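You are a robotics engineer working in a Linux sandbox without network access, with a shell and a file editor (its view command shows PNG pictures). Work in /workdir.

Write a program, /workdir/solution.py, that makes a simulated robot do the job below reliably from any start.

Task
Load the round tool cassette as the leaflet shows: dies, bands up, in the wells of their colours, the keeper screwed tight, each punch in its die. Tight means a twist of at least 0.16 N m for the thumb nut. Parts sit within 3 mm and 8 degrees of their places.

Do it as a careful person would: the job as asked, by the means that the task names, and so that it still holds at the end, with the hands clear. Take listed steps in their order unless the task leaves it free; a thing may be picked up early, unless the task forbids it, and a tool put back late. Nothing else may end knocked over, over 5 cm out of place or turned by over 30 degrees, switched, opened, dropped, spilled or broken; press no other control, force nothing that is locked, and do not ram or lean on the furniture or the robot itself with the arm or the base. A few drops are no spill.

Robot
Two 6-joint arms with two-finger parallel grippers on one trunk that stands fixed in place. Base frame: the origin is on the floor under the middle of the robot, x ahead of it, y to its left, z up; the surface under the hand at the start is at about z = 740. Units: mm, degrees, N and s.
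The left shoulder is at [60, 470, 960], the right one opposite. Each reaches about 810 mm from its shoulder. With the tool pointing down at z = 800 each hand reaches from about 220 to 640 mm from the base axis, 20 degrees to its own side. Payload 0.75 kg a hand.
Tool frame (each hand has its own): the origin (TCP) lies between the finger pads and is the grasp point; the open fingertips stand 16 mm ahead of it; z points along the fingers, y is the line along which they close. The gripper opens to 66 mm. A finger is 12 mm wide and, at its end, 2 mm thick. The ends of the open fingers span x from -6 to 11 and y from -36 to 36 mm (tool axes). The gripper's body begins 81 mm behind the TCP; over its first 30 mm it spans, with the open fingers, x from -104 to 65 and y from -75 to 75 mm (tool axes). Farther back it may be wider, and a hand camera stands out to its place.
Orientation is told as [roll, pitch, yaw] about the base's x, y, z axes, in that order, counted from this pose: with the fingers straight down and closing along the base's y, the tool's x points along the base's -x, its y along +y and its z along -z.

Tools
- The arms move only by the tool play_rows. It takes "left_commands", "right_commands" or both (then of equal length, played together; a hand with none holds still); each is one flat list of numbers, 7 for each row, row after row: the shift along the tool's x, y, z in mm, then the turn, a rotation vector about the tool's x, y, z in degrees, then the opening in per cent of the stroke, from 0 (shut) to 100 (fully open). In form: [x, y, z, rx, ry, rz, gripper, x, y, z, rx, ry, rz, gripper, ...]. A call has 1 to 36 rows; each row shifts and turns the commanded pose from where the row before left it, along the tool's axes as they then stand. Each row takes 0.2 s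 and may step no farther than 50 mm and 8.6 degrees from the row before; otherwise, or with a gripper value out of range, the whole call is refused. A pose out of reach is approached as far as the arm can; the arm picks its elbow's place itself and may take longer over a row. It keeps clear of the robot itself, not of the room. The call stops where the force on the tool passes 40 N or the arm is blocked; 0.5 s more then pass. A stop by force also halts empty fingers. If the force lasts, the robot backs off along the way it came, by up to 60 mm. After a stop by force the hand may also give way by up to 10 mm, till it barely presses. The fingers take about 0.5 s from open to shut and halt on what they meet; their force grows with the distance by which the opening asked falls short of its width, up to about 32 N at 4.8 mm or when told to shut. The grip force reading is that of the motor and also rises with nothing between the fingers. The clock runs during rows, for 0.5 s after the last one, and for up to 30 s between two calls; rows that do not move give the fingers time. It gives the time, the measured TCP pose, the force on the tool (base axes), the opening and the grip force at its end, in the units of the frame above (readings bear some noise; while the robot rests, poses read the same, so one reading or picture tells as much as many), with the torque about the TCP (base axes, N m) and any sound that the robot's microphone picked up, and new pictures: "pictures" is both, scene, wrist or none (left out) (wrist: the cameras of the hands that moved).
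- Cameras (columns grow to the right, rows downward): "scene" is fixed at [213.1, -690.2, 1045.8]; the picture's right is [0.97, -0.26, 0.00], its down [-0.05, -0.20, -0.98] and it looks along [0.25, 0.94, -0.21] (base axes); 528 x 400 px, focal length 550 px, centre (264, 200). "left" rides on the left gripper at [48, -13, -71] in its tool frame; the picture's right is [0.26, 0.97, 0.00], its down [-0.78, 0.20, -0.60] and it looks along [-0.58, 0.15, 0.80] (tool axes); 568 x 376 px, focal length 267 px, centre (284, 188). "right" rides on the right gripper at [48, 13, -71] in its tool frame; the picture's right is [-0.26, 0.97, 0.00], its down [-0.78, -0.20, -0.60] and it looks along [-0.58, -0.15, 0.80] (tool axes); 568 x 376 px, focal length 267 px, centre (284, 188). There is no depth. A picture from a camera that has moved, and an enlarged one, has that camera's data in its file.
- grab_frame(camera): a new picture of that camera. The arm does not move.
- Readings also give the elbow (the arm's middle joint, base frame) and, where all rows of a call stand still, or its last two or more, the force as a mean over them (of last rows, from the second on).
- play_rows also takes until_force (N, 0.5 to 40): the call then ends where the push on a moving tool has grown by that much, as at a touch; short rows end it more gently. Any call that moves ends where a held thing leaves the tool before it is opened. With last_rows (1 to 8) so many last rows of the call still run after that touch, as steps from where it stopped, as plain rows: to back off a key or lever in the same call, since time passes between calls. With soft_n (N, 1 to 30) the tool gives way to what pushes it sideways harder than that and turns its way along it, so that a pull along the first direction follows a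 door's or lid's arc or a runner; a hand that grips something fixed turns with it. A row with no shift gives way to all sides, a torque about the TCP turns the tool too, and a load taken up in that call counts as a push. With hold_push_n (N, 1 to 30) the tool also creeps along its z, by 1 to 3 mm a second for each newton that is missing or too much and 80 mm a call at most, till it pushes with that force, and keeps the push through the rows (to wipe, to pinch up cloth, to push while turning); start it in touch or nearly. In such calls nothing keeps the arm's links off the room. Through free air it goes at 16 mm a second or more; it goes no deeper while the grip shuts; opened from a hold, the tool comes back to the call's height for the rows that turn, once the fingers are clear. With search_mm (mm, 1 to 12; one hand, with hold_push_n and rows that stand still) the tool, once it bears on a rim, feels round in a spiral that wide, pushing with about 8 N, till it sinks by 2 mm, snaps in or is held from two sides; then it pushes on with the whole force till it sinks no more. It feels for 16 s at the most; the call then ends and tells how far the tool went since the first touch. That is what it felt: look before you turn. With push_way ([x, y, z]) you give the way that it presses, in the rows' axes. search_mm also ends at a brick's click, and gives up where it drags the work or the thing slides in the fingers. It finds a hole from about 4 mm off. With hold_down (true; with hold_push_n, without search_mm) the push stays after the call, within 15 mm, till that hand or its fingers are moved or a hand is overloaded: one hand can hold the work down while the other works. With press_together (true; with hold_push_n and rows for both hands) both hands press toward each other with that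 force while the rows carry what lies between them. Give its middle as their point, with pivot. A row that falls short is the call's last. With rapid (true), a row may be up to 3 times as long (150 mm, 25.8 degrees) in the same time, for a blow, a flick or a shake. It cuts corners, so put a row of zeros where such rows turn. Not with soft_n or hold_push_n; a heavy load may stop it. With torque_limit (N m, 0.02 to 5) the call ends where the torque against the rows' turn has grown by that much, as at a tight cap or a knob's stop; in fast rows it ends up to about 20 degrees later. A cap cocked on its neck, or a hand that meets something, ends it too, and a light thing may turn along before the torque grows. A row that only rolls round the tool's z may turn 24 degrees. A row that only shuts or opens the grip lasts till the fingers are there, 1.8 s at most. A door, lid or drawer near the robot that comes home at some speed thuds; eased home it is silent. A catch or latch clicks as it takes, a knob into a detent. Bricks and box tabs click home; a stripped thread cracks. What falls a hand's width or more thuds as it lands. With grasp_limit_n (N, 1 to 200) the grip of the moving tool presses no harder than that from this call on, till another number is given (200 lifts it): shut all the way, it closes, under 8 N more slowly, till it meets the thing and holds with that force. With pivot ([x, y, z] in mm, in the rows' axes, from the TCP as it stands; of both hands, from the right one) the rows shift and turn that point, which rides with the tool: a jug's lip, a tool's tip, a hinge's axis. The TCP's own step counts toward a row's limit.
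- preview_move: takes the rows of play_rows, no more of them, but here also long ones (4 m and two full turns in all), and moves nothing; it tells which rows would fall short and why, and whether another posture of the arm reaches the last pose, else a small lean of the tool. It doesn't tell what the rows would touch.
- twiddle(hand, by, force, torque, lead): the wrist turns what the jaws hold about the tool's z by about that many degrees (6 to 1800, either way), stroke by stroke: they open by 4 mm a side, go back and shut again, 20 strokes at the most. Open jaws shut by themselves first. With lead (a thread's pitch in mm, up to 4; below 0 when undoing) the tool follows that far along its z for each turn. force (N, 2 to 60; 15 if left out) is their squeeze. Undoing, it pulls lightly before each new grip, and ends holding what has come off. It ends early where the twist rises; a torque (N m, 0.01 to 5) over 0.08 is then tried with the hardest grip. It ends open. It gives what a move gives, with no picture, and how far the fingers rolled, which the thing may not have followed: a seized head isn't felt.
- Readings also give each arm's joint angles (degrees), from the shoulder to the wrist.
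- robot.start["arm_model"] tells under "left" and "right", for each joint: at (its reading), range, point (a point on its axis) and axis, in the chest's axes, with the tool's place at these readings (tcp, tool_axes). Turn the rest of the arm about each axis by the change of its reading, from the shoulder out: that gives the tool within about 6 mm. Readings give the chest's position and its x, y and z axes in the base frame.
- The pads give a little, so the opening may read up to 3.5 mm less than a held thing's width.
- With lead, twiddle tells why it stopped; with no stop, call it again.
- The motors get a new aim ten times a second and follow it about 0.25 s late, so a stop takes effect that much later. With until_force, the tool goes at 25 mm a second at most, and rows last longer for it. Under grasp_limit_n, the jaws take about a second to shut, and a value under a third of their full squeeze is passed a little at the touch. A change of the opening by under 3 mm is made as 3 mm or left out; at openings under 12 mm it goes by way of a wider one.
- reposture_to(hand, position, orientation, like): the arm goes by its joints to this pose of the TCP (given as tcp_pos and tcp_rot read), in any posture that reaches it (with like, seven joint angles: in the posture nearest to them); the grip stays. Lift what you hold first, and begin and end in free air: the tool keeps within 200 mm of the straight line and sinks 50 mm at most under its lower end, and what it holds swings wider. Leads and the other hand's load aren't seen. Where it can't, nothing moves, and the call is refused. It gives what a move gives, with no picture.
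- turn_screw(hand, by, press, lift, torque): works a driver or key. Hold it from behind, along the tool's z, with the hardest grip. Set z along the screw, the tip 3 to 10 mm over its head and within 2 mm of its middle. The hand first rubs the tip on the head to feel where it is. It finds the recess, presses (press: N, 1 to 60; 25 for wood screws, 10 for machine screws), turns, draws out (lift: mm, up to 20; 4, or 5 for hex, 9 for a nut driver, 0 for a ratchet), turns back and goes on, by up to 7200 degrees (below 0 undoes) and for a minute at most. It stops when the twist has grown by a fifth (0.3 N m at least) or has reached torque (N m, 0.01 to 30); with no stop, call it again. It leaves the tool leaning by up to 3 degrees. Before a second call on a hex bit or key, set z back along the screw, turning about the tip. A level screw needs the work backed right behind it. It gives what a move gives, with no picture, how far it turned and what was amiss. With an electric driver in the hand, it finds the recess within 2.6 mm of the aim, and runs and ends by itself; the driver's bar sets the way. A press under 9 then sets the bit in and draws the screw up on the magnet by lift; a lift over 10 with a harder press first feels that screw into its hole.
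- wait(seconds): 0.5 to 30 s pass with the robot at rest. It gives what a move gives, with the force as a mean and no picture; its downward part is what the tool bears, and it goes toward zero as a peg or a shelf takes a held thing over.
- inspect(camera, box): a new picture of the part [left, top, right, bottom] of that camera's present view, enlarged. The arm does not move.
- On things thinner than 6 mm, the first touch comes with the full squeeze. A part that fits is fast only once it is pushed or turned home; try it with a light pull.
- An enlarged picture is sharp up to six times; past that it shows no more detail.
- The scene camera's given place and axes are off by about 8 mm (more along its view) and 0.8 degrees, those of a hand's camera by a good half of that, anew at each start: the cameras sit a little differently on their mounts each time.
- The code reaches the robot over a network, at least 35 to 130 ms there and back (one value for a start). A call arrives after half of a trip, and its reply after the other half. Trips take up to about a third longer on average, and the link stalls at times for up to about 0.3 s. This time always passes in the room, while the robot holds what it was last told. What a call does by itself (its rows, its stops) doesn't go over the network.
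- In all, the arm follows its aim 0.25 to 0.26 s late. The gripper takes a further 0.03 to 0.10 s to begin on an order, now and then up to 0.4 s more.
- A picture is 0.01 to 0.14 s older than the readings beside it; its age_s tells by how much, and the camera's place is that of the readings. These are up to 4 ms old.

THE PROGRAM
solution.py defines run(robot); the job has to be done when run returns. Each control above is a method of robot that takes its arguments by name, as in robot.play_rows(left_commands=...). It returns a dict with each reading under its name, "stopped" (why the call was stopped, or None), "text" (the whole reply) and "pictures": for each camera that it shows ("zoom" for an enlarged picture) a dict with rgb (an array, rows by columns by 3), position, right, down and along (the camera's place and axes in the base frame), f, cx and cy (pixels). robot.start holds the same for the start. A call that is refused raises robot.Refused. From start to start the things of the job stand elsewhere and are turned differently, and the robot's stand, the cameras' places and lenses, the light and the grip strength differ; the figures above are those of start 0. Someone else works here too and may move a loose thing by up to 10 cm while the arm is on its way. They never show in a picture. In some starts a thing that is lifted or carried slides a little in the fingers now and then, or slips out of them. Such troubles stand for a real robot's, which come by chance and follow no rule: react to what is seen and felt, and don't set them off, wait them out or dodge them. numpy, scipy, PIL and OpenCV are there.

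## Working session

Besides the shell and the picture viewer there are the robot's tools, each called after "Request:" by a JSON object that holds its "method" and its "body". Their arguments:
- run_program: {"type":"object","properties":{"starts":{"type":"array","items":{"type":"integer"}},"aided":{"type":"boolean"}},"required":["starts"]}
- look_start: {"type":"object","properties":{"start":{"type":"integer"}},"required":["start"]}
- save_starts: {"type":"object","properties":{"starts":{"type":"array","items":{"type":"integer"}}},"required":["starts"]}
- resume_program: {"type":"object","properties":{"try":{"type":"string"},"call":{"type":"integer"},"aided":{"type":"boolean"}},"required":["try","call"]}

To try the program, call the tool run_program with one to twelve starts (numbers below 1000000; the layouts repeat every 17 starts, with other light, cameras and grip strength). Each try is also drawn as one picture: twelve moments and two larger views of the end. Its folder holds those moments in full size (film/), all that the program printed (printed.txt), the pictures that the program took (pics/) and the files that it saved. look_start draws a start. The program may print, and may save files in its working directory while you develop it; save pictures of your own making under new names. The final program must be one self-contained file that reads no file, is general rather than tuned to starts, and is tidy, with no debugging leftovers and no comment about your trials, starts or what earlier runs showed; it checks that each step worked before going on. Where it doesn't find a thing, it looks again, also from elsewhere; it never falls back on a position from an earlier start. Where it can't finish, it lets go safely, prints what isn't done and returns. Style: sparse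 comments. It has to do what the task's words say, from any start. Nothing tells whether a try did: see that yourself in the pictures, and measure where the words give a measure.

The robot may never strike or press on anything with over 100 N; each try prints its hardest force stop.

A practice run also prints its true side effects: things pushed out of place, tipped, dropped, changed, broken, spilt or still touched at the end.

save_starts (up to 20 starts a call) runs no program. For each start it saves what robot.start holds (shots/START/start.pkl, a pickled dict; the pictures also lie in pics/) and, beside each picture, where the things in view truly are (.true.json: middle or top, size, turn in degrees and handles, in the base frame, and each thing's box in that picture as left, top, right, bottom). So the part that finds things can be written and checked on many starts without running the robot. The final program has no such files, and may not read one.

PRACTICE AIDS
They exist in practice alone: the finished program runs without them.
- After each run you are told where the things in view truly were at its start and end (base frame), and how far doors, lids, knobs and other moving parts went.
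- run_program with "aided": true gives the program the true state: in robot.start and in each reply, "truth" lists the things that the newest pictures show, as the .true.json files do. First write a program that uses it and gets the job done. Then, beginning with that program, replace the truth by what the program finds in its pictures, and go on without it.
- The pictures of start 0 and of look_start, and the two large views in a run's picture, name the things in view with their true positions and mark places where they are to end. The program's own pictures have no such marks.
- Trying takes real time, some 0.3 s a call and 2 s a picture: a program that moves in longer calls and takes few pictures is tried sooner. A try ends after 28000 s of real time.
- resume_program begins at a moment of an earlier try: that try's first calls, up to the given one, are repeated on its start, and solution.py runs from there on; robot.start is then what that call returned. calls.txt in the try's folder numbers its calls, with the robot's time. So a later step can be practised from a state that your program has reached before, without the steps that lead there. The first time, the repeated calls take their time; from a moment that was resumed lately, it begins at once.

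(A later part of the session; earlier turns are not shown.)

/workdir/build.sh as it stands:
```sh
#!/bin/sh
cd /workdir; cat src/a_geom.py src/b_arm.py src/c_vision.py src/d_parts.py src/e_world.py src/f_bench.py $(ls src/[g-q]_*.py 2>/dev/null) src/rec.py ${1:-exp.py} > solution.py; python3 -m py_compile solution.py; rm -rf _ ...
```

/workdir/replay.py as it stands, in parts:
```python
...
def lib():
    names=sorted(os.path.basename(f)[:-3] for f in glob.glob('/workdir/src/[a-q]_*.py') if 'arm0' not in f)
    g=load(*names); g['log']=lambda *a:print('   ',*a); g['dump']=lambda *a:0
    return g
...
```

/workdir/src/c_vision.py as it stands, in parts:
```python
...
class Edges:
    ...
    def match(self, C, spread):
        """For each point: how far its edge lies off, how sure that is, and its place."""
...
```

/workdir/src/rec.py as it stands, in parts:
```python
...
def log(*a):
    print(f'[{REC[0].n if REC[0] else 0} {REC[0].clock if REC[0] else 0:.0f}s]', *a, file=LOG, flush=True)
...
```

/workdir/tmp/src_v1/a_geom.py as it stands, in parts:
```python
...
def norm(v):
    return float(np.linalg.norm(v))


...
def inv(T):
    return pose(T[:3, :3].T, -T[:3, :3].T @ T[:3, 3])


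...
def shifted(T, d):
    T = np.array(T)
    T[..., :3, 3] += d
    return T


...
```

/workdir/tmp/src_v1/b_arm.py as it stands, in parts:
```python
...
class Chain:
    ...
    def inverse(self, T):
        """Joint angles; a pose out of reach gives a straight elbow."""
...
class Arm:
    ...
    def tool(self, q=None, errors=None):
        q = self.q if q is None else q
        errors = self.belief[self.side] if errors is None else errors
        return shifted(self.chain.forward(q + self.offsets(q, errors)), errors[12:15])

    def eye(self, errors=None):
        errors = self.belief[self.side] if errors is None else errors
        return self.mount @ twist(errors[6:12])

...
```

```bash
cd /workdir; ls runs; for d in runs/012* ; do cut -c1-170 $d/log.txt; done
```

```text
002_start2
003_start13
004_start0
005_start0
006_start0
007_start0
008_start0
009_start0
010_start0
011_start0
012_start13
012_start14
012_start5
[0 0s] camera left 0.87 [ 2.58 -0.78  2.7  -0.06  0.17 -0.17]
[2 1s] camera left 0.86 [ 2.5  -0.86  2.87 -0.11  0.24 -0.2 ]
[2 1s] camera right 0.87 [ 1.24 -1.09  0.59  0.1  -0.17  0.08]
[4 3s] camera right 0.84 [ 1.39 -1.09  0.85  0.12 -0.26  0.11]
[4 3s] travel right [ 270. -440. 1090.] level 87 room 257.3 rows 10
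[5 6s] travel left [250. 220. 950.] level 87 room 172.8 rows 7
[7 8s] likely red die 0.46 [370.83 190.77] 0
[8 8s] confirm red die [(0.12, 0), (0.08, 90), (0.14, 90), (0.05, 180)] [392.93 180.12 740.   180.  ]
[8 8s] likely yellow die 0.75 [296.02  68.7 ] 0
[8 8s] likely yellow die 0.45 [367.  192.2] 0
[9 8s] confirm yellow die [(0.73, 0), (0.1, 90), (0.02, 180)] [293.46  48.5  740.   -19.33]
[9 8s] fit yellow die 0 0.73 miss [  4.2   -2.32 -10.16   2.31   3.02   0.01] surprise 2.0
[9 8s] likely blue die 0.65 [532.13 128.95] 0
[9 8s] likely blue die 0.52 [335.61 310.11] 0
[11 8s] confirm blue die [(0.64, 0), (0.15, 180)] [339.25 298.79 740.     0.  ]
[11 8s] fit blue die 0 0.64 miss [-0.31  0.07 -0.3   0.03  0.3   0.32] surprise 0.8
[11 8s] likely nut 0.87 [327.5 264.2] 0
[11 8s] likely nut 0.84 [261.54 146.62] 0
[12 8s] confirm nut [(-0.04, 90), (np.float64(-0.04), 90)] [318.67 245.44 740.    36.  ]
[13 8s] confirm nut [(0.02, 90), (0.02, 90)] [276.22 158.98 740.   180.  ]
[13 8s] likely yellow punch 0.6 [249.28 177.8 ] 180
[13 8s] likely yellow punch 0.45 [295.61 281.24] 0
[14 8s] confirm yellow punch [(0.05, 0), (0.07, 90), (0.06, 90)] [292.78 166.55 740.   180.  ]
[15 8s] confirm yellow punch [(0.12, 0), (0.35, 90), (0.21, 90), (0.32, 180)] [268.18 321.92 740.   348.  ]
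[15 8s] likely red punch 0.37 [285.57 301.78] 0
[16 8s] confirm red punch [(0.23, 90), (0.23, 90)] [266.19 316.47 740.     0.  ]
[16 8s] likely blue punch 0.47 [474.14 246.04] 90
[17 8s] confirm blue punch [(np.float64(-0.04), 90), (np.float64(-0.04), 90)] [415.85 199.93 740.    84.  ]
[17 8s] travel left [380. 220. 950.] level 89 room 172.1 rows 6
[19 16s] likely red die 0.52 [636.9  230.74] 90
[19 16s] likely red die 0.49 [637.35 254.09] 90
[19 16s] likely red die 0.36 [351.61 133.96] 0
[20 16s] confirm red die [(0.49, 90), (0.5, 90), (np.float64(0.07), 180)] [674.92 220.36 740.    84.  ]
[20 16s] fit red die 90 0.54 miss [5.52 6.65 1.95 6.25 1.24 0.09] surprise 2.9
[20 16s] likely keeper 0.51 [569.4 279.1] 0
[20 16s] likely keeper 0.46 [571.28 244.99] 0
[21 16s] confirm keeper [(0.02, 0), (0.02, 0)] [595.2  257.55 740.     0.  ]
[22 16s] confirm keeper [(0.06, 0), (0.05, 0)] [609.31 227.29 740.    10.  ]
[22 16s] likely nut 0.66 [277.29 272.25] 0
[23 16s] likely yellow punch 0.45 [598.44 353.82] 90
[23 16s] likely yellow punch 0.43 [264.45 273.76] 0
[25 16s] likely red punch 0.47 [574.05 373.95] 90
[25 16s] likely red punch 0.42 [311.3  195.68] 180
[25 16s] likely red punch 0.41 [506.89 384.5 ] 90
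[25 16s] likely red punch 0.4 [555.97 396.84] 90
[27 16s] confirm red punch [(np.float64(0.15), 90), (np.float64(0.14), 90)] [369.34 191.67 740.   168.  ]
[28 16s] confirm red punch [(0.04, 0), (0.01, 90), (-0.01, 90), (-0.01, 180)] [508.16 346.36 740.     0.  ]
[28 16s] likely blue punch 0.42 [544.22 415.12] 90
[29 16s] travel left [470. 220. 950.] level 89 room 130.1 rows 5
[31 21s] likely base 0.69 [536.88  72.45] 0
[32 21s] confirm base [(0.82, 0), (0.82, 0)] [550.64  54.38 740.   120.  ]
[32 21s] fit base 0 0.82 miss [-2.68 -1.41 -3.51 -0.89 -1.48  6.59] surprise 3.5
[32 21s] likely keeper 0.48 [604.31 229.77] 0
[32 21s] likely keeper 0.39 [628.79 221.42] 0
[32 21s] likely keeper 0.36 [649.09 223.  ] 0
[32 21s] likely keeper 0.36 [531.09 129.37] 0
[33 21s] confirm keeper [(0.11, 0), (0.1, 0)] [645.29 206.42 740.    70.  ]
[34 21s] confirm keeper [(0.11, 0), (0.1, 0)] [641.77 203.98 740.    80.  ]
[35 21s] confirm keeper [(0.16, 0), (0.16, 0)] [699.45 199.9  740.    80.  ]
[35 21s] likely nut 0.62 [497.22 130.39] 90
[35 21s] likely nut 0.57 [474.37 115.34] 90
[36 21s] confirm nut [(np.float64(0.16), 90), (np.float64(0.18), 90), (-0.04, 180)] [509.9  108.59 740.    12.  ]
[37 21s] confirm nut [(np.float64(0.07), 0), (np.float64(0.09), 90), (0.07, 90)] [488.73 126.31 740.   300.  ]
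[37 21s] likely yellow punch 0.45 [512.43 155.85] 90
[37 21s] likely yellow punch 0.42 [468.32 164.31] 0
[37 21s] likely yellow punch 0.41 [583.63 259.27] 180
[38 21s] confirm yellow punch [(np.float64(0.02), 90), (np.float64(0.09), 90)] [528.76 128.18 740.   180.  ]
[39 21s] confirm yellow punch [(np.float64(0.09), 90), (0.17, 90)] [546.74 147.6  740.   192.  ]
[40 21s] confirm yellow punch [(0.01, 90), (0.0, 90)] [592.19 317.51 740.   264.  ]
[40 21s] likely red punch 0.42 [454.23 228.71] 90
[40 21s] likely red punch 0.41 [539.5  301.82] 90
[40 21s] likely red punch 0.39 [599.68 277.37] 90
[40 21s] likely red punch 0.38 [579.52 216.29] 90
[40 21s] likely red punch 0.37 [532.15 241.08] 90
[41 21s] confirm red punch [(np.float64(-0.04), 90), (np.float64(-0.04), 90)] [504.04 164.53 740.   180.  ]
[42 21s] confirm red punch [(-0.01, 90), (-0.01, 90)] [549.48 317.64 740.   264.  ]
[43 21s] confirm red punch [(-0.0, 90), (-0.01, 90)] [572.2  316.94 740.   264.  ]
[43 21s] likely blue punch 0.55 [421.69 223.63] 0
[43 21s] likely blue punch 0.38 [579.85 296.66] 90
[44 21s] confirm blue punch [(-0.04, 90), (-0.04, 90)] [485.45 219.86 740.   180.  ]
[45 21s] confirm blue punch [(0.11, 90), (0.11, 90), (0.0, 180)] [593.77 294.38 740.   180.  ]
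[45 21s] travel left [ 270.  440. 1090.] level 90 room 123.9 rows 11
[46 32s] travel right [ 470. -130.  950.] level 89 room 130.1 rows 13
[48 35s] likely keeper 0.4 [572.82 -81.17] 0
[48 35s] likely keeper 0.37 [704.43 -78.74] 0
[48 35s] likely keeper 0.37 [572.64  66.96] 0
[48 35s] likely keeper 0.36 [ 573.06 -162.43] 0
[49 35s] confirm keeper [(0.11, 0), (0.11, 0)] [575.54 -83.39 740.    30.  ]
[50 35s] confirm keeper [(0.27, 0), (0.23, 0)] [ 744.12 -102.43  740.     30.  ]
[51 35s] likely nut 0.71 [736.08 -36.37] 90
[51 35s] likely nut 0.69 [ 590.84 -248.34] 90
[51 35s] likely nut 0.45 [ 583.81 -118.78] 90
[51 35s] likely nut 0.38 [ 549.48 -125.68] 90
[51 35s] likely nut 0.37 [549.2  -91.87] 90
[53 35s] confirm nut [(0.35, 90), (0.38, 90)] [ 594.29 -265.82  740.     60.  ]
[54 35s] confirm nut [(0.14, 0), (0.13, 90), (0.14, 90), (0.09, 180)] [ 588.98 -120.77  740.    180.  ]
[54 35s] likely yellow punch 0.53 [ 738.45 -101.66] 90
[55 35s] confirm yellow punch [(0.23, 0)] [672.24 -71.56 740.     0.  ]
[55 35s] likely red punch 0.65 [ 566.08 -237.71] 0
[56 35s] confirm red punch [(0.78, 0), (0.39, 90), (0.35, 90)] [ 577.29 -243.88  740.      0.  ]
[56 35s] fit red punch 0 0.78 miss [ 0.52 -1.37 -2.87 -0.57  2.1  -1.95] surprise 1.1
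[56 35s] likely blue punch 0.66 [ 485.08 -161.76] 0
[56 35s] likely blue punch 0.5 [ 714.42 -101.85] 90
[57 35s] confirm blue punch [(0.65, 0), (0.18, 180)] [ 493.58 -168.54  740.      0.  ]
[57 35s] fit blue punch 0 0.65 miss [ 1.66  0.34 -3.28  0.52  0.23  0.48] surprise 1.2
[57 35s] travel right [ 380. -130.  950.] level 89 room 127.6 rows 4
[59 41s] likely keeper 0.66 [ 683.59 -101.8 ] 0
[59 41s] likely keeper 0.52 [ 336.45 -195.05] 0
[59 41s] likely keeper 0.46 [648.7  -74.23] 0
[59 41s] likely keeper 0.44 [ 651.05 -131.66] 0
[59 41s] likely keeper 0.39 [546.81 -85.67] 0
[61 41s] confirm keeper [(0.74, 0), (0.73, 0)] [ 359.46 -185.21  740.     70.  ]
[61 41s] fit keeper 0 0.74 miss [ 1.72  2.18 -0.41  0.14  0.33  0.89] surprise 1.1
[61 41s] likely nut 0.9 [ 663.56 -111.51] 90
[61 41s] likely nut 0.75 [ 515.11 -256.81] 90
[61 41s] likely nut 0.69 [630.97 -57.13] 90
[61 41s] likely nut 0.63 [ 458.01 -201.67] 90
[61 41s] likely nut 0.48 [ 517.67 -133.94] 90
[61 41s] likely nut 0.4 [ 485.91 -104.7 ] 90
[62 41s] confirm nut [(np.float64(0.1), 90), (np.float64(0.12), 90)] [ 658.3  -137.39  740.     60.  ]
[63 41s] confirm nut [(0.04, 90), (0.04, 90)] [ 536.68 -252.92  740.     72.  ]
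[64 41s] confirm nut [(0.12, 0), (0.07, 90), (0.05, 90), (0.07, 180)] [639.61 -82.39 740.     0.  ]
[64 41s] likely yellow punch 0.45 [588.42 -93.35] 180
[64 41s] likely yellow punch 0.39 [450.36 -54.52] 90
[64 41s] likely yellow punch 0.38 [ 547.6  -128.02] 90
[65 41s] confirm yellow punch [(0.2, 90), (0.2, 90), (0.05, 180)] [ 587.51 -150.45  740.     96.  ]
[66 41s] confirm yellow punch [(0.05, 90), (-0.04, 90)] [512.57 -47.56 740.   240.  ]
[67 41s] confirm yellow punch [(0.17, 0), (0.15, 90), (0.15, 90), (0.13, 180)] [ 483.83 -145.73  740.      0.  ]
[67 41s] travel right [ 250. -130.  950.] level 88 room 171.5 rows 6
[69 47s] likely nut 0.63 [ 466.89 -212.72] 90
[69 47s] likely nut 0.59 [ 331.36 -120.47] 90
[69 47s] likely nut 0.54 [258.82  59.75] 0
[69 47s] likely nut 0.48 [488.23 -90.88] 90
[69 47s] likely nut 0.47 [ 504.46 -150.66] 0
[69 47s] likely nut 0.46 [ 506.5 -102.1] 0
[70 47s] confirm nut [(0.04, 0), (0.05, 90), (0.03, 90), (-0.0, 180)] [ 478.34 -193.42  740.      0.  ]
[71 47s] confirm nut [(0.07, 0), (0.1, 90), (0.03, 90)] [346.92 -88.7  740.   264.  ]
[72 47s] confirm nut [(np.float64(0.15), 0), (0.07, 90), (0.04, 90)] [272.08  69.   740.     0.  ]
[72 47s] likely yellow punch 0.61 [ 314.52 -120.31] 0
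[72 47s] likely yellow punch 0.53 [241.34  22.93] 0
[72 47s] likely yellow punch 0.44 [ 531.85 -119.88] 0
[72 47s] likely yellow punch 0.36 [471.82 -74.82] 90
[73 47s] confirm yellow punch [(0.19, 90), (0.22, 90), (0.11, 180)] [367.16 -76.14 740.   252.  ]
[74 47s] confirm yellow punch [(np.float64(0.18), 90), (np.float64(0.08), 90), (np.float64(0.04), 180)] [291.74 110.09 740.   240.  ]
[75 47s] confirm yellow punch [(0.1, 0)] [ 540.26 -124.31  740.      0.  ]
[75 47s] travel right [ 270. -440. 1090.] level 87 room 174.8 rows 12
[76 54s] travel left [286.67 330.   950.  ] level 87 room 172.8 rows 7
[78 56s] likely nut 0.93 [320.45 237.51] 0
[79 56s] confirm nut [(0.06, 0), (0.02, 90), (0.01, 90), (0.01, 180)] [335.82 225.5  740.     0.  ]
[79 56s] likely yellow punch 0.5 [291.29 266.19] 0
[80 56s] confirm yellow punch [(0.16, 90), (0.16, 90)] [306.12 322.99 740.   276.  ]
[80 56s] travel left [343.33 330.   950.  ] level 0 room 169.9 rows 4
[82 59s] likely nut 0.72 [325.   230.52] 0
[83 59s] confirm nut [(np.float64(0.09), 90), (np.float64(0.06), 90)] [342.84 230.54 740.   252.  ]
[83 59s] travel left [470. 330. 950.] level 90 room 140.7 rows 6
[85 62s] likely nut 0.49 [650.49 102.3 ] 90
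[86 62s] confirm nut [(0.24, 90), (0.23, 90)] [668.7   97.04 740.    60.  ]
[86 62s] likely yellow punch 0.49 [623.39 144.07] 180
[87 62s] confirm yellow punch [(0.14, 90), (0.14, 90)] [631.99 203.3  740.   264.  ]
[87 62s] travel left [ 270.  440. 1090.] level 89 room 139.9 rows 9
[88 66s] travel right [ 470. -240.  950.] level 89 room 140.7 rows 11
[90 69s] likely nut 0.74 [ 535.39 -252.66] 90
[90 69s] likely nut 0.52 [ 504.35 -198.41] 90
[90 69s] likely nut 0.4 [ 544.99 -137.82] 90
[91 69s] confirm nut [(0.04, 0), (0.04, 90), (0.04, 90)] [ 548.58 -258.92  740.      0.  ]
[92 69s] confirm nut [(0.31, 90), (0.3, 90)] [ 520.91 -188.01  740.    264.  ]
[93 69s] confirm nut [(0.11, 0), (0.07, 90), (0.08, 90), (0.25, 180)] [ 555.68 -127.76  740.      0.  ]
[93 69s] travel right [ 343.33 -240.    950.  ] level 90 room 150.4 rows 5
[95 74s] likely nut 0.75 [ 524.1  -265.22] 90
[95 74s] likely nut 0.57 [ 493.16 -198.62] 90
[95 74s] likely nut 0.48 [330.26 -93.81] 90
[95 74s] likely nut 0.42 [ 531.21 -185.41] 90
[96 74s] confirm nut [(0.08, 90), (0.08, 90)] [ 543.9  -257.53  740.     84.  ]
[97 74s] confirm nut [(0.26, 90), (0.1, 90)] [ 515.08 -214.47  740.     96.  ]
[98 74s] confirm nut [(0.13, 0), (0.13, 90), (0.12, 90)] [ 363.65 -102.49  740.    144.  ]
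[98 74s] likely yellow punch 0.45 [ 323.   -107.17] 0
[99 74s] confirm yellow punch [(np.float64(0.28), 90), (np.float64(0.24), 90)] [ 378.25 -109.63  740.    144.  ]
[99 74s] travel right [ 286.67 -240.    950.  ] level 0 room 172.8 rows 4
[101 78s] likely nut 0.77 [ 523.58 -267.39] 90
[101 78s] likely nut 0.74 [ 515.36 -150.57] 90
[101 78s] likely nut 0.59 [329.49 -98.49] 90
[101 78s] likely nut 0.55 [ 489.16 -200.04] 90
[101 78s] likely nut 0.44 [ 525.45 -185.1 ] 90
[102 78s] confirm nut [(0.18, 90), (0.08, 90)] [ 547.24 -234.6   740.    264.  ]
[103 78s] confirm nut [(-0.04, 90), (0.02, 90)] [ 499.48 -147.82  740.    108.  ]
[104 78s] confirm nut [(0.25, 90), (0.25, 90)] [ 361.58 -103.14  740.    144.  ]
[104 78s] likely yellow punch 0.62 [ 318.27 -114.2 ] 0
[104 78s] likely yellow punch 0.6 [ 438.58 -168.72] 0
[105 78s] confirm yellow punch [(0.1, 90), (0.1, 90), (0.13, 180)] [349.41 -78.31 740.     0.  ]
[106 78s] confirm yellow punch [(0.11, 0), (0.31, 90), (0.06, 90), (0.33, 180)] [ 494.11 -164.29  740.      0.  ]
[106 78s] travel right [ 270. -440. 1090.] level 87 room 171.6 rows 9
[107 84s] travel left [286.67 110.   950.  ] level 88 room 172.8 rows 12
[109 87s] likely nut 0.9 [333.34 244.85] 0
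[109 87s] likely nut 0.7 [473.22 107.51] 180
[109 87s] likely nut 0.65 [326.19 -52.26] 90
[110 87s] confirm nut [(np.float64(0.0), 0), (-0.04, 90), (-0.04, 90)] [345.17 244.74 740.     0.  ]
[111 87s] confirm nut [(0.07, 0), (0.02, 90), (0.03, 90)] [476.97  96.22 740.     0.  ]
[112 87s] confirm nut [(-0.03, 90), (-0.03, 90)] [357.4  -52.05 740.   204.  ]
[112 87s] likely yellow punch 0.51 [481.26 167.02] 90
[112 87s] likely yellow punch 0.42 [362.49 249.41] 90
[113 87s] confirm yellow punch [(0.2, 90), (0.2, 90), (0.18, 180)] [525.9  59.1 740.   96. ]
[114 87s] confirm yellow punch [(0.07, 90), (0.04, 90), (0.19, 180)] [326.78 285.96 740.     0.  ]
[114 87s] travel left [343.33 110.   950.  ] level 88 room 170.6 rows 4
[116 92s] likely nut 0.93 [331.36 240.67] 0
[116 92s] likely nut 0.68 [476.98 104.58] 180
[117 92s] confirm nut [(-0.03, 90), (0.0, 90)] [344.21 219.3  740.   108.  ]
[118 92s] confirm nut [(0.06, 0), (0.02, 90), (0.03, 90)] [487.81  99.12 740.     0.  ]
[118 92s] likely yellow punch 0.6 [627.04 136.99] 0
[118 92s] likely yellow punch 0.4 [307.91 239.7 ] 0
[118 92s] likely yellow punch 0.36 [584.7  148.75] 0
[119 92s] confirm yellow punch [(0.18, 0)] [631.32 138.66 740.     0.  ]
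[120 92s] confirm yellow punch [(0.1, 90), (0.05, 90), (0.08, 180)] [364.19 266.8  740.   156.  ]
[121 92s] confirm yellow punch [(0.13, 0)] [608.03 157.36 740.     0.  ]
[121 92s] travel left [470. 110. 950.] level 89 room 140.7 rows 5
[123 96s] likely nut 0.71 [657.08 120.81] 90
[123 96s] likely nut 0.53 [644.3  -37.86] 180
[124 96s] confirm nut [(0.32, 90), (0.33, 90)] [680.   138.57 740.   264.  ]
[125 96s] confirm nut [(0.1, 0), (0.13, 90), (0.22, 90)] [641.22 -58.55 740.    72.  ]
[125 96s] likely yellow punch 0.61 [649.27 134.33] 0
[125 96s] likely yellow punch 0.53 [606.48 113.59] 90
[125 96s] likely yellow punch 0.52 [711.72 221.83] 90
[125 96s] likely yellow punch 0.45 [619.86   3.6 ] 180
[126 96s] confirm yellow punch [(0.25, 90), (0.2, 90), (0.3, 180)] [722.24 153.55 740.     0.  ]
[127 96s] confirm yellow punch [(0.22, 90), (0.2, 90), (0.15, 180)] [688.55 200.17 740.   240.  ]
< truncated lines 239-430 >
...ely nut 0.89 [354.08 -24.89] 0
[11 8s] likely nut 0.7 [510.39 179.05] 0
[12 8s] confirm nut [(0.03, 90), (-0.04, 90)] [338.43   1.35 740.   300.  ]
[13 8s] confirm nut [(0.06, 0), (-0.0, 90), (0.12, 90), (-0.01, 180)] [520.77 180.68 740.    84.  ]
[13 8s] likely yellow punch 0.46 [404.65 -16.96] 90
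[14 8s] confirm yellow punch [(-0.04, 90), (np.float64(-0.04), 90)] [326.64 -58.37 740.    36.  ]
[14 8s] likely red punch 0.41 [357.43 186.41] 0
[14 8s] likely red punch 0.38 [413.16 -29.74] 90
[15 8s] confirm red punch [(-0.04, 90), (-0.04, 90)] [372.25 125.79 740.    60.  ]
[16 8s] confirm red punch [(-0.04, 90)] [357.79  10.06 740.   288.  ]
[16 8s] likely blue punch 0.49 [485.35 103.42] 90
[16 8s] likely blue punch 0.42 [325.54  64.28] 180
[17 8s] confirm blue punch [(0.0, 0)] [474.05 104.75 740.     0.  ]
[18 8s] confirm blue punch [(-0.04, 90), (0.11, 90), (np.float64(-0.03), 180)] [296.35  19.32 740.    36.  ]
[18 8s] travel left [380. 220. 950.] level 88 room 172.1 rows 6
[20 15s] likely base 0.47 [490.25  43.2 ] 0
[21 15s] confirm base [(0.81, 0), (0.35, 0)] [487.95  56.22 740.   270.  ]
[21 15s] fit base 0 0.81 miss [-0.95  1.03 -1.03 -0.16 -0.72  1.98] surprise 1.3
[21 15s] likely keeper 0.42 [700.08 134.47] 0
[21 15s] likely keeper 0.38 [521.99 -11.02] 0
[23 15s] confirm keeper [(np.float64(0.12), 0), (np.float64(0.08), 0)] [482.57  23.82 740.    80.  ]
[23 15s] likely nut 0.71 [533.04 179.89] 0
[24 15s] confirm nut [(0.12, 90), (0.13, 90)] [542.34 182.02 740.    84.  ]
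[24 15s] likely yellow punch 0.38 [499.33 166.43] 0
[25 15s] confirm yellow punch [(0.14, 0), (-0.01, 90), (0.35, 90), (0.18, 180)] [590.39 135.53 740.   168.  ]
[25 15s] likely red punch 0.65 [386.25 178.19] 0
[26 15s] confirm red punch [(-0.03, 90), (-0.04, 90)] [404.98 241.2  740.   264.  ]
[26 15s] likely blue punch 0.46 [556.18 -34.03] 90
[26 15s] likely blue punch 0.39 [595.59  52.74] 90
[27 15s] confirm blue punch [(0.0, 0)] [519.81 -28.33 740.     0.  ]
[28 15s] confirm blue punch [(np.float64(0.3), 90), (-0.04, 90), (-0.04, 180)] [570.45 147.03 740.   252.  ]
[28 15s] travel left [470. 220. 950.] level 89 room 130.1 rows 5
[30 21s] likely nut 0.57 [543.79 177.29] 0
[30 21s] likely nut 0.48 [580.32  28.45] 90
[31 21s] confirm nut [(0.02, 0), (0.15, 90), (-0.0, 90)] [537.88 176.49 740.    84.  ]
[32 21s] confirm nut [(0.08, 0), (-0.03, 90), (-0.01, 90), (-0.04, 180)] [554.7   35.55 740.     0.  ]
[32 21s] likely yellow punch 0.51 [539.77 161.18] 180
[33 21s] confirm yellow punch [(0.11, 90), (0.13, 90), (0.33, 180)] [529.74 146.23 740.     0.  ]
[33 21s] travel left [ 270.  440. 1090.] level 96 room 78.0 rows 12
[34 27s] travel right [ 470. -130.  950.] level 89 room 130.1 rows 13
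[36 30s] likely keeper 0.41 [ 585.93 -115.74] 0
[36 30s] likely keeper 0.39 [ 603.77 -204.17] 0
[36 30s] likely keeper 0.37 [ 604.29 -170.92] 0
[37 30s] confirm keeper [(0.12, 0), (0.11, 0)] [ 619.07 -128.94  740.     30.  ]
[38 30s] confirm keeper [(0.13, 0), (0.11, 0)] [ 620.63 -194.8   740.      0.  ]
[39 30s] confirm keeper [(0.14, 0), (0.12, 0)] [ 623.4  -144.48  740.     20.  ]
[39 30s] likely nut 0.63 [537.71 -15.38] 90
[39 30s] likely nut 0.47 [ 594.89 -164.58] 90
[39 30s] likely nut 0.46 [ 583.57 -112.81] 90
[40 30s] confirm nut [(0.3, 90), (0.28, 90)] [536.46   1.89 740.   300.  ]
[41 30s] confirm nut [(0.07, 0), (0.02, 90), (0.02, 90), (0.2, 180)] [ 608.7  -161.17  740.      0.  ]
[42 30s] confirm nut [(0.13, 0), (0.06, 90), (0.05, 90)] [ 572.61 -103.13  740.      0.  ]
[42 30s] likely red punch 0.61 [494.09 -20.88] 0
[43 30s] confirm red punch [(0.12, 90), (0.05, 90), (0.11, 180)] [569.48 -24.89 740.   132.  ]
[43 30s] likely blue punch 0.37 [ 619.03 -166.36] 0
[44 30s] confirm blue punch [(0.18, 90), (0.21, 90), (0.12, 180)] [ 674.9  -115.24  740.    276.  ]
[44 30s] travel right [ 380. -130.  950.] level 89 room 131.4 rows 4
[46 36s] likely keeper 0.53 [ 343.57 -199.98] 0
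[46 36s] likely keeper 0.46 [ 593.88 -119.61] 0
[46 36s] likely keeper 0.41 [504.57  64.65] 0
[46 36s] likely keeper 0.4 [ 610.82 -204.82] 0
[46 36s] likely keeper 0.39 [617.13 -79.33] 0
[46 36s] likely keeper 0.36 [ 373.59 -206.3 ] 0
[47 36s] confirm keeper [(0.73, 0), (0.72, 0)] [ 362.48 -199.95  740.     20.  ]
[47 36s] fit keeper 0 0.73 miss [-2.17  1.56  0.08 -0.99  1.09 -0.08] surprise 0.6
[47 36s] likely nut 0.52 [ 584.82 -172.47] 0
[47 36s] likely nut 0.49 [468.3  105.36] 180
[47 36s] likely nut 0.46 [ 592.65 -128.64] 90
[48 36s] confirm nut [(0.08, 0), (0.09, 90), (0.08, 90), (0.24, 180)] [ 603.77 -167.19  740.      0.  ]
[50 36s] confirm nut [(0.08, 0), (0.11, 90), (0.11, 90), (0.2, 180)] [ 594.28 -123.62  740.      0.  ]
[50 36s] likely yellow punch 0.44 [461.57  73.4 ] 90
[50 36s] likely yellow punch 0.38 [558.96 -54.66] 0
[51 36s] confirm yellow punch [(0.05, 0), (0.19, 90), (0.16, 90)] [390.89 134.59 740.   324.  ]
[52 36s] confirm yellow punch [(0.23, 0), (0.12, 90), (0.14, 90), (0.15, 180)] [581.74 -51.42 740.     0.  ]
[52 36s] likely blue punch 0.47 [ 273.79 -220.48] 0
[52 36s] likely blue punch 0.41 [403.01 -20.94] 90
[53 36s] confirm blue punch [(np.float64(0.25), 90), (np.float64(0.19), 90)] [ 326.89 -234.76  740.    192.  ]
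[54 36s] confirm blue punch [(0.04, 90), (0.02, 90), (0.03, 180)] [455.96  10.54 740.   144.  ]
[54 36s] travel right [ 250. -130.  950.] level 89 room 168.7 rows 5
[56 42s] likely nut 0.88 [301.   11.8] 0
[57 42s] confirm nut [(0.09, 90), (0.09, 90)] [329.22  26.76 740.   192.  ]
[57 42s] likely red punch 0.69 [478.43 -64.56] 0
[58 42s] confirm red punch [(0.09, 0)] [462.42 -49.54 740.     0.  ]
[58 42s] travel right [ 270. -440. 1090.] level 91 room 191.1 rows 11
[59 46s] travel left [286.67 330.   950.  ] level 87 room 172.8 rows 7
[61 48s] likely red punch 0.45 [405.09 227.76] 180
[62 48s] confirm red punch [(0.0, 0), (-0.04, 90), (-0.04, 90), (-0.04, 180)] [391.98 250.95 740.     0.  ]
[62 48s] travel left [343.33 330.   950.  ] level 93 room 148.7 rows 5
[64 51s] likely red punch 0.41 [404.   223.95] 0
[65 51s] confirm red punch [(np.float64(-0.04), 90), (-0.03, 90)] [410.79 270.84 740.   288.  ]
[65 51s] travel left [470. 330. 950.] level 94 room 140.7 rows 6
[67 54s] travel left [ 270.  440. 1090.] level 97 room 108.3 rows 10
[68 58s] travel right [ 470. -240.  950.] level 89 room 140.7 rows 11
[70 61s] likely nut 0.58 [598.25 -83.56] 90
[70 61s] likely nut 0.45 [ 579.66 -172.87] 90
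[70 61s] likely nut 0.43 [ 564.4  -119.99] 90
[70 61s] likely nut 0.4 [537.85 -36.85] 90
[71 61s] confirm nut [(0.06, 90), (0.09, 90)] [595.09 -65.77 740.   300.  ]
[72 61s] confirm nut [(0.03, 0), (0.01, 90), (0.02, 90)] [ 568.53 -166.57  740.      0.  ]
[73 61s] confirm nut [(0.12, 0), (0.03, 90), (0.03, 90)] [ 559.08 -114.29  740.      0.  ]
[73 61s] likely yellow punch 0.69 [ 542.02 -118.12] 90
[74 61s] confirm yellow punch [(0.19, 90), (0.39, 90), (0.06, 180)] [ 565.88 -148.5   740.     96.  ]
[74 61s] likely blue punch 0.41 [ 639.65 -190.97] 90
[75 61s] confirm blue punch [(0.07, 90), (0.15, 90)] [ 611.42 -243.19  740.     96.  ]
[75 61s] travel right [ 343.33 -240.    950.  ] level 90 room 140.0 rows 5
[77 66s] likely nut 0.48 [ 569.6 -181. ] 0
[78 66s] confirm nut [(0.07, 0), (-0.0, 90), (0.01, 90), (0.02, 180)] [ 573.58 -193.91  740.      0.  ]
[78 66s] likely blue punch 0.56 [ 270.56 -241.14] 0
[79 66s] confirm blue punch [(np.float64(0.16), 90), (np.float64(0.16), 90)] [ 331.7  -231.06  740.    192.  ]
[79 66s] travel right [ 286.67 -240.    950.  ] level 0 room 172.8 rows 4
[81 69s] travel right [ 270. -440. 1090.] level 90 room 192.7 rows 8
[82 72s] travel left [286.67 110.   950.  ] level 88 room 172.8 rows 12
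[84 75s] likely nut 0.93 [328.35  -2.17] 0
[84 75s] likely nut 0.7 [506.56 197.73] 0
[85 75s] confirm nut [(0.15, 90), (0.16, 90)] [336.16  17.88 740.   216.  ]
[86 75s] confirm nut [(0.11, 0), (0.23, 90), (0.03, 90), (0.03, 180)] [533.71 207.04 740.   180.  ]
[86 75s] likely yellow punch 0.37 [441.94 164.07] 0
[87 75s] confirm yellow punch [(0.07, 90), (0.09, 90), (0.05, 180)] [519.21 125.72 740.   108.  ]
[87 75s] likely red punch 0.43 [314.04 -13.35] 0
[87 75s] likely red punch 0.36 [381.6  231.89] 90
[88 75s] confirm red punch [(0.12, 90), (0.1, 90)] [327.54  32.31 740.   276.  ]
[89 75s] confirm red punch [(-0.04, 90), (-0.04, 90)] [324.17 136.2  740.    72.  ]
[89 75s] likely blue punch 0.58 [286.07  64.62] 0
[89 75s] likely blue punch 0.46 [447.96 110.  ] 0
[89 75s] likely blue punch 0.41 [439.46   5.41] 180
[90 75s] confirm blue punch [(0.05, 90), (0.07, 90), (0.12, 180)] [311.77  47.17 740.     0.  ]
[91 75s] confirm blue punch [(0.14, 0)] [454.96 100.45 740.     0.  ]
[92 75s] confirm blue punch [(0.0, 0), (np.float64(0.06), 90), (np.float64(0.06), 90), (-0.04, 180)] [483.06  43.6  740.   240.  ]
[92 75s] travel left [343.33 110.   950.  ] level 0 room 170.8 rows 4
[94 81s] likely nut 0.73 [379.47 235.92] 0
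[94 81s] likely nut 0.67 [514.56 192.16] 0
[95 81s] confirm nut [(0.11, 0), (0.12, 90), (0.1, 90), (0.01, 180)] [401.27 252.07 740.   192.  ]
[96 81s] confirm nut [(0.11, 0), (0.11, 90), (0.21, 90), (0.03, 180)] [537.59 206.88 740.   228.  ]
[96 81s] likely yellow punch 0.37 [463.26 157.87] 0
[97 81s] confirm yellow punch [(0.12, 90), (0.12, 90), (0.14, 180)] [517.83 162.21 740.     0.  ]
[97 81s] likely red punch 0.46 [361.14 192.84] 180
[98 81s] confirm red punch [(0.02, 90), (0.02, 90)] [376.17 266.06 740.   264.  ]
[98 81s] likely blue punch 0.52 [668.2    3.44] 0
[98 81s] likely blue punch 0.48 [666.81   2.25] 180
[98 81s] likely blue punch 0.43 [470.35   6.93] 180
[100 81s] confirm blue punch [(0.08, 0)] [596.43   7.24 740.     0.  ]
[101 81s] travel left [470. 110. 950.] level 89 room 140.7 rows 5
[103 86s] likely nut 0.69 [528.36 183.88] 0
[103 86s] likely nut 0.52 [643.43 -75.31] 0
[103 86s] likely nut 0.42 [ 602.96 -124.64] 90
[104 86s] confirm nut [(0.18, 0), (0.25, 90), (0.16, 90), (0.05, 180)] [546.89 206.74 740.   204.  ]
[105 86s] confirm nut [(0.12, 0), (0.1, 90), (0.08, 90), (0.1, 180)] [645.36 -64.18 740.     0.  ]
[106 86s] confirm nut [(0.13, 0), (0.07, 90), (0.05, 90), (0.05, 180)] [ 596.54 -101.77  740.      0.  ]
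[106 86s] likely yellow punch 0.66 [ 625.85 -121.52] 90
[106 86s] likely yellow punch 0.41 [519.24 160.98] 180
[107 86s] confirm yellow punch [(0.32, 90), (0.31, 90)] [597.12 -82.38 740.    24.  ]
[108 86s] confirm yellow punch [(0.15, 90), (0.13, 90), (0.27, 180)] [534.84 153.01 740.     0.  ]
[108 86s] likely red punch 0.5 [761.17 120.81] 90
[108 86s] likely red punch 0.41 [732.81 142.28] 90
[109 86s] confirm red punch [(0.29, 90), (0.25, 90), (0.16, 180)] [735.9  162.78 740.   264.  ]
[110 86s] confirm red punch [(0.23, 90), (0.21, 90), (0.22, 180)] [722.81 180.73 740.   240.  ]
[110 86s] likely blue punch 0.47 [745.38 113.71] 90
[111 86s] confirm blue punch [(0.15, 90), (0.17, 90), (0.13, 180)] [669.85 146.76 740.   288.  ]
[111 86s] travel left [ 270.  440. 1090.] level 89 room 140.3 rows 13
[112 94s] travel right [470. -20. 950.] level 89 room 140.6 rows 16
[114 98s] likely nut 0.67 [504.95 -52.47] 90
[114 98s] likely nut 0.5 [597.76 -64.79] 90
[114 98s] likely nut 0.42 [ 565.52 -176.82] 0
[114 98s] likely nut 0.37 [ 551.25 -132.21] 0
[114 98s] likely nut 0.36 [ 529.24 -119.13] 90
[115 98s] confirm nut [(0.21, 90), (0.14, 90)] [525.8  -21.61 740.   252.  ]
[116 98s] confirm nut [(0.13, 0), (0.12, 90), (0.12, 90), (0.07, 180)] [601.48 -66.88 740.     0.  ]
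[117 98s] confirm nut [(0.04, 0), (0.01, 90), (0.02, 90)] [ 576.27 -174.07  740.      0.  ]
[117 98s] likely yellow punch 0.67 [539.04 -99.1 ] 90
[117 98s] likely yellow punch 0.37 [ 601.63 -115.61] 0
[118 98s] confirm yellow punch [(0.17, 90), (0.13, 90)] [541.5  -97.67 740.    12.  ]
[119 98s] confirm yellow punch [(0.13, 0), (0.29, 90), (0.26, 90), (0.11, 180)] [ 658.53 -108.54  740.    276.  ]
[119 98s] likely red punch 0.55 [456.88 -53.92] 0
[120 98s] confirm red punch [(0.02, 90), (0.03, 90)] [527.72 -25.8  740.   216.  ]
[120 98s] likely blue punch 0.65 [634.36 -40.2 ] 0
[120 98s] likely blue punch 0.53 [640.42 -42.  ] 180
[121 98s] confirm blue punch [(0.21, 90), (0.14, 90), (0.03, 180)] [723.62  -3.4  740.   252.  ]
[122 98s] confirm blue punch [(0.28, 90), (0.19, 90)] [604.59 -83.46 740.    48.  ]
[122 98s] travel right [343.33 -20.   950.  ] level 90 room 145.4 rows 5
[124 105s] likely nut 0.75 [515.76 -59.12] 90
[124 105s] likely nut 0.71 [298.21  13.54] 0
[124 105s] likely nut 0.45 [ 536.91 -128.23] 90
[125 105s] confirm nut [(0.2, 90), (0.21, 90)] [538.65 -26.6  740.   264.  ]
[126 105s] confirm nut [(np.float64(0.21), 90), (np.float64(0.23), 90)] [311.34  32.19 740.   264.  ]
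[127 105s] confirm nut [(0.05, 0), (0.03, 90), (0.01, 90), (0.0, 180)] [ 546.47 -123.5   740.      0.  ]
[127 105s] likely yellow punch 0.49 [402.94  43.06] 90
[128 105s] confirm yellow punch [(0.14, 90), (0.17, 90), (0.18, 180)] [445.19  91.17 740.     0.  ]
[128 105s] likely red punch 0.63 [476.34 -66.01] 0
[129 105s] confirm red punch [(0.08, 90), (0.11, 90), (0.07, 180)] [582.78 -94.87 740.   180.  ]
[129 105s] likely blue punch 0.45 [470.12  24.43] 90
[129 105s] likely blue punch 0.45 [401.93  26.68] 90
[130 105s] confirm blue punch [(0.04, 90), (0.02, 90), (0.08, 180)] [442.73  15.2  740.     0.  ]
[131 105s] confirm blue punch [(0.03, 90), (0.02, 90)] [431.67  35.07 740.   252.  ]
[131 105s] travel right [286.67 -20.   950.  ] level 0 room 167.6 rows 4
[133 110s] likely nut 0.89 [299.97  12.14] 0
[134 110s] confirm nut [(0.1, 90), (0.09, 90)] [327.11  24.69 740.   192.  ]
[134 110s] likely yellow punch 0.51 [280.69   6.92] 180
[135 110s] confirm yellow punch [(0.09, 90), (0.08, 90)] [330.26  21.92 740.   180.  ]
[135 110s] likely red punch 0.68 [484.82 -68.91] 0
[136 110s] confirm red punch [(0.2, 90), (0.17, 90)] [ 564.82 -149.5   740.    108.  ]
[136 110s] likely blue punch 0.44 [396.11  26.34] 90
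[137 110s] confirm blue punch [(0.02, 90), (-0.0, 90), (0.04, 180)] [432.22 -12.64 740.     0.  ]
[137 110s] TRUTH base [490.0, 58.0, 769.0] -91.0 0 | believed loose 0 [489.58  53.65 769.01] -91
[137 110s] TRUTH stand [601.0, -167.0, 752.0] -75.0 0 | believed lost 0 [ 0.  0. 12.] 0
[137 110s] TRUTH red die [403.0, 274.0, 753.0] -59.0 0 | believed loose 0 [404.19 269.38 752.93] 5
[137 110s] TRUTH yellow die [547.0, 220.0, 753.0] 98.0 0 | believed loose 0 [547.44 215.17 753.01] 8
[137 110s] TRUTH blue die [321.0, 139.0, 753.0] -144.0 0 | believed loose 0 [320.94 135.21 753.04] 2
[137 110s] TRUTH keeper [366.0, -212.0, 748.0] 141.0 0 | believed loose 0 [ 359.59 -207.88  748.49] 21
[137 110s] TRUTH nut [333.0, 24.0, 748.0] 5.0 0 | believed lost 90 [0. 0. 8.] 0
[137 110s] TRUTH yellow punch [635.0, -66.0, 749.0] 135.0 90 | believed lost 90 [ 0.  0. 31.] 0
[137 110s] TRUTH red punch [535.0, -35.0, 771.0] 68.0 0 | believed lost 90 [ 0.  0. 31.] 0
[137 110s] TRUTH blue punch [527.0, 151.0, 771.0] -65.0 0 | believed lost 180 [ 0.  0. 31.] 0
[137 110s] state saved
```

```bash
cd /workdir && cat > ed.py <<'E'
def sub(path, old, new, count=1):
    path='/workdir/src/'+path+'.py'
    s=open(path).read(); assert old in s, (path, old[:70]); open(path,'w').write(s.replace(old,new,count))
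E
python3 - <<'E'
from ed import sub
sub('b_arm','''        self.q = view.q = self.chain.inverse(shifted(view.T, self.camera_shift) @ inv(self.mount))
        view.arm, view.T = self, self.tool() @ self.eye()
''','''        if view.arm is None:
            view.arm, self.q = self, self.chain.inverse(shifted(view.T, self.camera_shift) @ inv(self.mount))
        view.T = self.tool() @ self.eye()
''')
sub('c_vision',"self.blockers, self.maps = [], {}","self.arm, self.blockers, self.maps = None, [], {}")
sub('g_find',"fits.append((fit[2] - 0.04 * (pitch != 0), fit","fits.append((fit[2] - 0.1 * (pitch != 0), fit")
sub('g_find',"[(round(f[0], 2), f[3]) for f in fits], place)","[(round(float(f[1][2]), 2), f[3]) for f in fits], place)")
sub('g_find',"                    log('likely', part.name, round(score, 2), place[:2], pitch)\n","")
sub('g_find',"if score > 0.48 and","if score > 0.5 and")
E
cat > sv.py <<'E'
import sys,glob,re,numpy as np
for d in sorted(glob.glob(f'/workdir/runs/{sys.argv[1]}*'),key=lambda d:int(d.split('start')[1])):
    L=open(d+'/log.txt').read().split('\n'); true=[];false=[];bad=[]
    for i,l in enumerate(L):
        m=re.match(r'\[(\d+) .*confirm (\D+) \[(.*\))\]',l)
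        if m:
            s,p=max(eval('['+m[3]+']')); ok=' fit ' in L[i+1]
            (true if ok else false).append((s,m[2],p,m[1]))
        m=re.match(r'.*TRUTH (\D+) \[(.*?)\] (\S+) (\S+) \| believed (\w+) (\d+) \[(.*)\] (\S+)',l)
        if m:
            e=np.array(eval(m[2]))-np.array(m[7].split(),float)
            if m[5]=='lost' or np.linalg.norm(e)>10: bad.append((m[1],m[5],e.round()))
    print(d.split('/')[-1],L[-2].split(']')[0],'views',sum('950' in l and 'travel' in l for l in L),'| true',sorted(true)[:3],'| false',len(false),sorted(false)[::-1][:3],'| BAD',bad)
E
./build.sh
```

```text
(no output)
```

Request:
{"method": "run_program", "body": {"starts": [5,13,14], "aided": true}}

```text
start 5: the program ran to its end; ended at 75 s after 61 calls; force stops 0; side effects: none; picture: runs/013_start5/film.png
truly, at the start (base frame, mm): cassette base middle [490.0, 58.0, 769.0], turned -91.0 degrees; red upsetting die middle [403.0, 274.0, 753.0], turned -59.0 degrees; red upsetting punch middle [535.0, -35.0, 771.0], turned 68.0 degrees; yellow hexagon die middle [547.0, 220.0, 753.0], turned 98.0 degrees; yellow hexagon punch middle [635.0, -66.0, 749.0], turned 135.0 degrees; blue piercing die middle [321.0, 139.0, 753.0], turned -144.0 degrees; blue piercing punch middle [527.0, 151.0, 771.0], turned -65.0 degrees; keeper disc middle [366.0, -212.0, 748.0], turned 141.0 degrees; thumb nut middle [333.0, 24.0, 748.0], turned 5.0 degrees; punch stand middle [601.0, -167.0, 752.0], turned -75.0 degrees; carbide segment middle [395.0, -387.0, 754.0], turned 110.0 degrees; carbide segment middle [460.0, -387.0, 754.0], turned -110.0 degrees; carbide segment middle [525.0, -387.0, 754.0], turned 40.0 degrees; carbide segment middle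 [395.0, -445.0, 754.0], turned -10.0 degrees
truly, at the end (base frame, mm): cassette base middle [490.0, 58.0, 769.0], turned -91.0 degrees; red upsetting die middle [403.0, 274.0, 753.0], turned -59.0 degrees; red upsetting punch middle [535.0, -35.0, 771.0], turned 68.0 degrees; yellow hexagon die middle [547.0, 220.0, 753.0], turned 98.0 degrees; yellow hexagon punch middle [635.0, -66.0, 749.0], turned 135.0 degrees; blue piercing die middle [321.0, 139.0, 753.0], turned -144.0 degrees; blue piercing punch middle [527.0, 151.0, 771.0], turned -65.0 degrees; keeper disc middle [366.0, -212.0, 748.0], turned 141.0 degrees; thumb nut middle [333.0, 24.0, 748.0], turned 5.0 degrees; punch stand middle [601.0, -167.0, 752.0], turned -75.0 degrees; carbide segment middle [395.0, -387.0, 754.0], turned 110.0 degrees; carbide segment middle [460.0, -387.0, 754.0], turned -110.0 degrees

start 13: the program ran to its end; ended at 75 s after 64 calls; force stops 0; side effects: none; picture: runs/013_start13/film.png
truly, at the start (base frame, mm): cassette base middle [555.0, 68.0, 769.0], turned 110.0 degrees; red upsetting die middle [406.0, 63.0, 753.0], turned -155.0 degrees; red upsetting punch middle [565.0, -253.0, 771.0], turned -66.0 degrees; yellow hexagon die middle [290.0, 74.0, 753.0], turned 132.0 degrees; yellow hexagon punch middle [367.0, -102.0, 771.0], turned -19.0 degrees; blue piercing die middle [350.0, 300.0, 753.0], turned -161.0 degrees; blue piercing punch middle [498.0, -173.0, 771.0], turned -111.0 degrees; keeper disc middle [366.0, -192.0, 748.0], turned -173.0 degrees; thumb nut middle [372.0, 202.0, 748.0], turned 122.0 degrees; punch stand middle [560.0, -135.0, 752.0], turned -90.0 degrees; carbide segment middle [395.0, -387.0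, 754.0], turned 110.0 degrees; carbide segment middle [460.0, -387.0, 754.0], turned -110.0 degrees; carbide segment middle [395.0, -445.0, 754.0], turned -10.0 degrees; carbide segment middle [525.0, -387.0, 754.0], turned 40.0 degrees
truly, at the end (base frame, mm): cassette base middle [555.0, 68.0, 769.0], turned 110.0 degrees; red upsetting die middle [406.0, 63.0, 753.0], turned -155.0 degrees; red upsetting punch middle [565.0, -253.0, 771.0], turned -66.0 degrees; yellow hexagon die middle [290.0, 74.0, 753.0], turned 132.0 degrees; yellow hexagon punch middle [367.0, -102.0, 771.0], turned -19.0 degrees; blue piercing punch middle [498.0, -173.0, 771.0], turned -111.0 degrees; keeper disc middle [366.0, -192.0, 748.0], turned -173.0 degrees; thumb nut middle [372.0, 202.0, 748.0], turned 122.0 degrees; punch stand middle [560.0, -135.0, 752.0], turned -90.0 degrees; leaflet middle [750.0, 7.0, 873.0], turned -92.0 degrees; carbide segment middle [460.0, -387.0, 754.0], turned -110.0 degrees; carbide segment middle [525.0, -387.0, 754.0], turned 40.0 degrees

start 14: the program ran to its end; ended at 35 s after 40 calls; force stops 0; side effects: none; picture: runs/013_start14/film.png
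truly, at the start (base frame, mm): cassette base middle [430.0, 64.0, 769.0], turned 97.0 degrees; red upsetting die middle [303.0, 124.0, 753.0], turned 157.0 degrees; red upsetting punch middle [552.0, 54.0, 771.0], turned 16.0 degrees; yellow hexagon die middle [549.0, 212.0, 753.0], turned 72.0 degrees; yellow hexagon punch middle [583.0, -121.0, 771.0], turned -61.0 degrees; blue piercing die middle [606.0, 46.0, 753.0], turned -172.0 degrees; blue piercing punch middle [457.0, -135.0, 749.0], turned -117.0 degrees; keeper disc middle [344.0, -105.0, 748.0], turned -121.0 degrees; thumb nut middle [454.0, -249.0, 748.0], turned 77.0 degrees; carbide segment middle [345.0, -387.0, 754.0], turned 110.0 degrees; carbide segment middle [410.0, -387.0, 754.0], turned -110.0 degrees; punch stand middle [515.0, -129.0, 752.0], turned -96.0 degrees; carbide segment middle [475.0, -387.0, 754.0], turned 40.0 degrees; carbide segment middle [345.0, -445.0, 754.0], turned -10.0 degrees; carbide segment middle [410.0, -445.0, 754.0], turned 10.0 degrees; carbide segment middle [475.0, -445.0, 754.0], turned 175.0 degrees
truly, at the end (base frame, mm): cassette base middle [430.0, 64.0, 769.0], turned 97.0 degrees; red upsetting die middle [303.0, 124.0, 753.0], turned 157.0 degrees; red upsetting punch middle [552.0, 54.0, 771.0], turned 16.0 degrees; yellow hexagon die middle [549.0, 212.0, 753.0], turned 72.0 degrees; yellow hexagon punch middle [583.0, -121.0, 771.0], turned -61.0 degrees; blue piercing die middle [606.0, 46.0, 753.0], turned -172.0 degrees; blue piercing punch middle [457.0, -135.0, 749.0], turned -117.0 degrees; keeper disc middle [344.0, -105.0, 748.0], turned -121.0 degrees; thumb nut middle [454.0, -249.0, 748.0], turned 77.0 degrees; punch stand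 middle [515.0, -129.0, 752.0], turned -96.0 degrees; carbide segment middle [345.0, -387.0, 754.0], turned 110.0 degrees; carbide segment middle [410.0, -387.0, 754.0], turned -110.0 degrees; carbide segment middle [345.0, -445.0, 754.0], turned -10.0 degrees; carbide segment middle [410.0, -445.0, 754.0], turned 10.0 degrees
```

```bash
cd /workdir; python3 sv.py 013
```

```text
013_start5 [61 75s views 18 | true [(0.56, 'nut', 0, '12'), (0.57, 'yellow die', 0, '18'), (0.61, 'red punch', 0, '27')] | false 5 [(0.24, 'yellow die', 0, '10'), (0.23, 'yellow punch', 90, '13'), (0.14, 'keeper', 0, '25')] | BAD [('stand', 'lost', array([ 601., -167.,  740.])), ('yellow punch', 'loose', array([12., -1.,  0.]))]
013_start13 [64 74s views 16 | true [(0.57, 'nut', 0, '12'), (0.64, 'blue die', 0, '10'), (0.65, 'blue punch', 0, '31')] | false 9 [(0.31, 'red punch', 90, '23'), (0.27, 'keeper', 0, '21'), (0.26, 'yellow punch', 0, '22')] | BAD [('base', 'loose', array([15., -2.,  0.])), ('stand', 'loose', array([10., -5., -0.])), ('red die', 'loose', array([15., -2.,  0.])), ('yellow die', 'loose', array([16., -3.,  1.])), ('blue die', 'loose', array([15., -2.,  0.])), ('nut', 'loose', array([17., -2., -2.])), ('yellow punch', 'loose', array([ 8., -6.,  0.]))]
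013_start14 [40 35s views 6 | true [(0.58, 'nut', 0, '29'), (0.58, 'yellow die', 0, '15'), (0.64, 'blue die', 0, '20')] | false 6 [(0.32, 'nut', 90, '21'), (0.24, 'keeper', 0, '28'), (0.24, 'blue punch', 0, '31')] | BAD []
```

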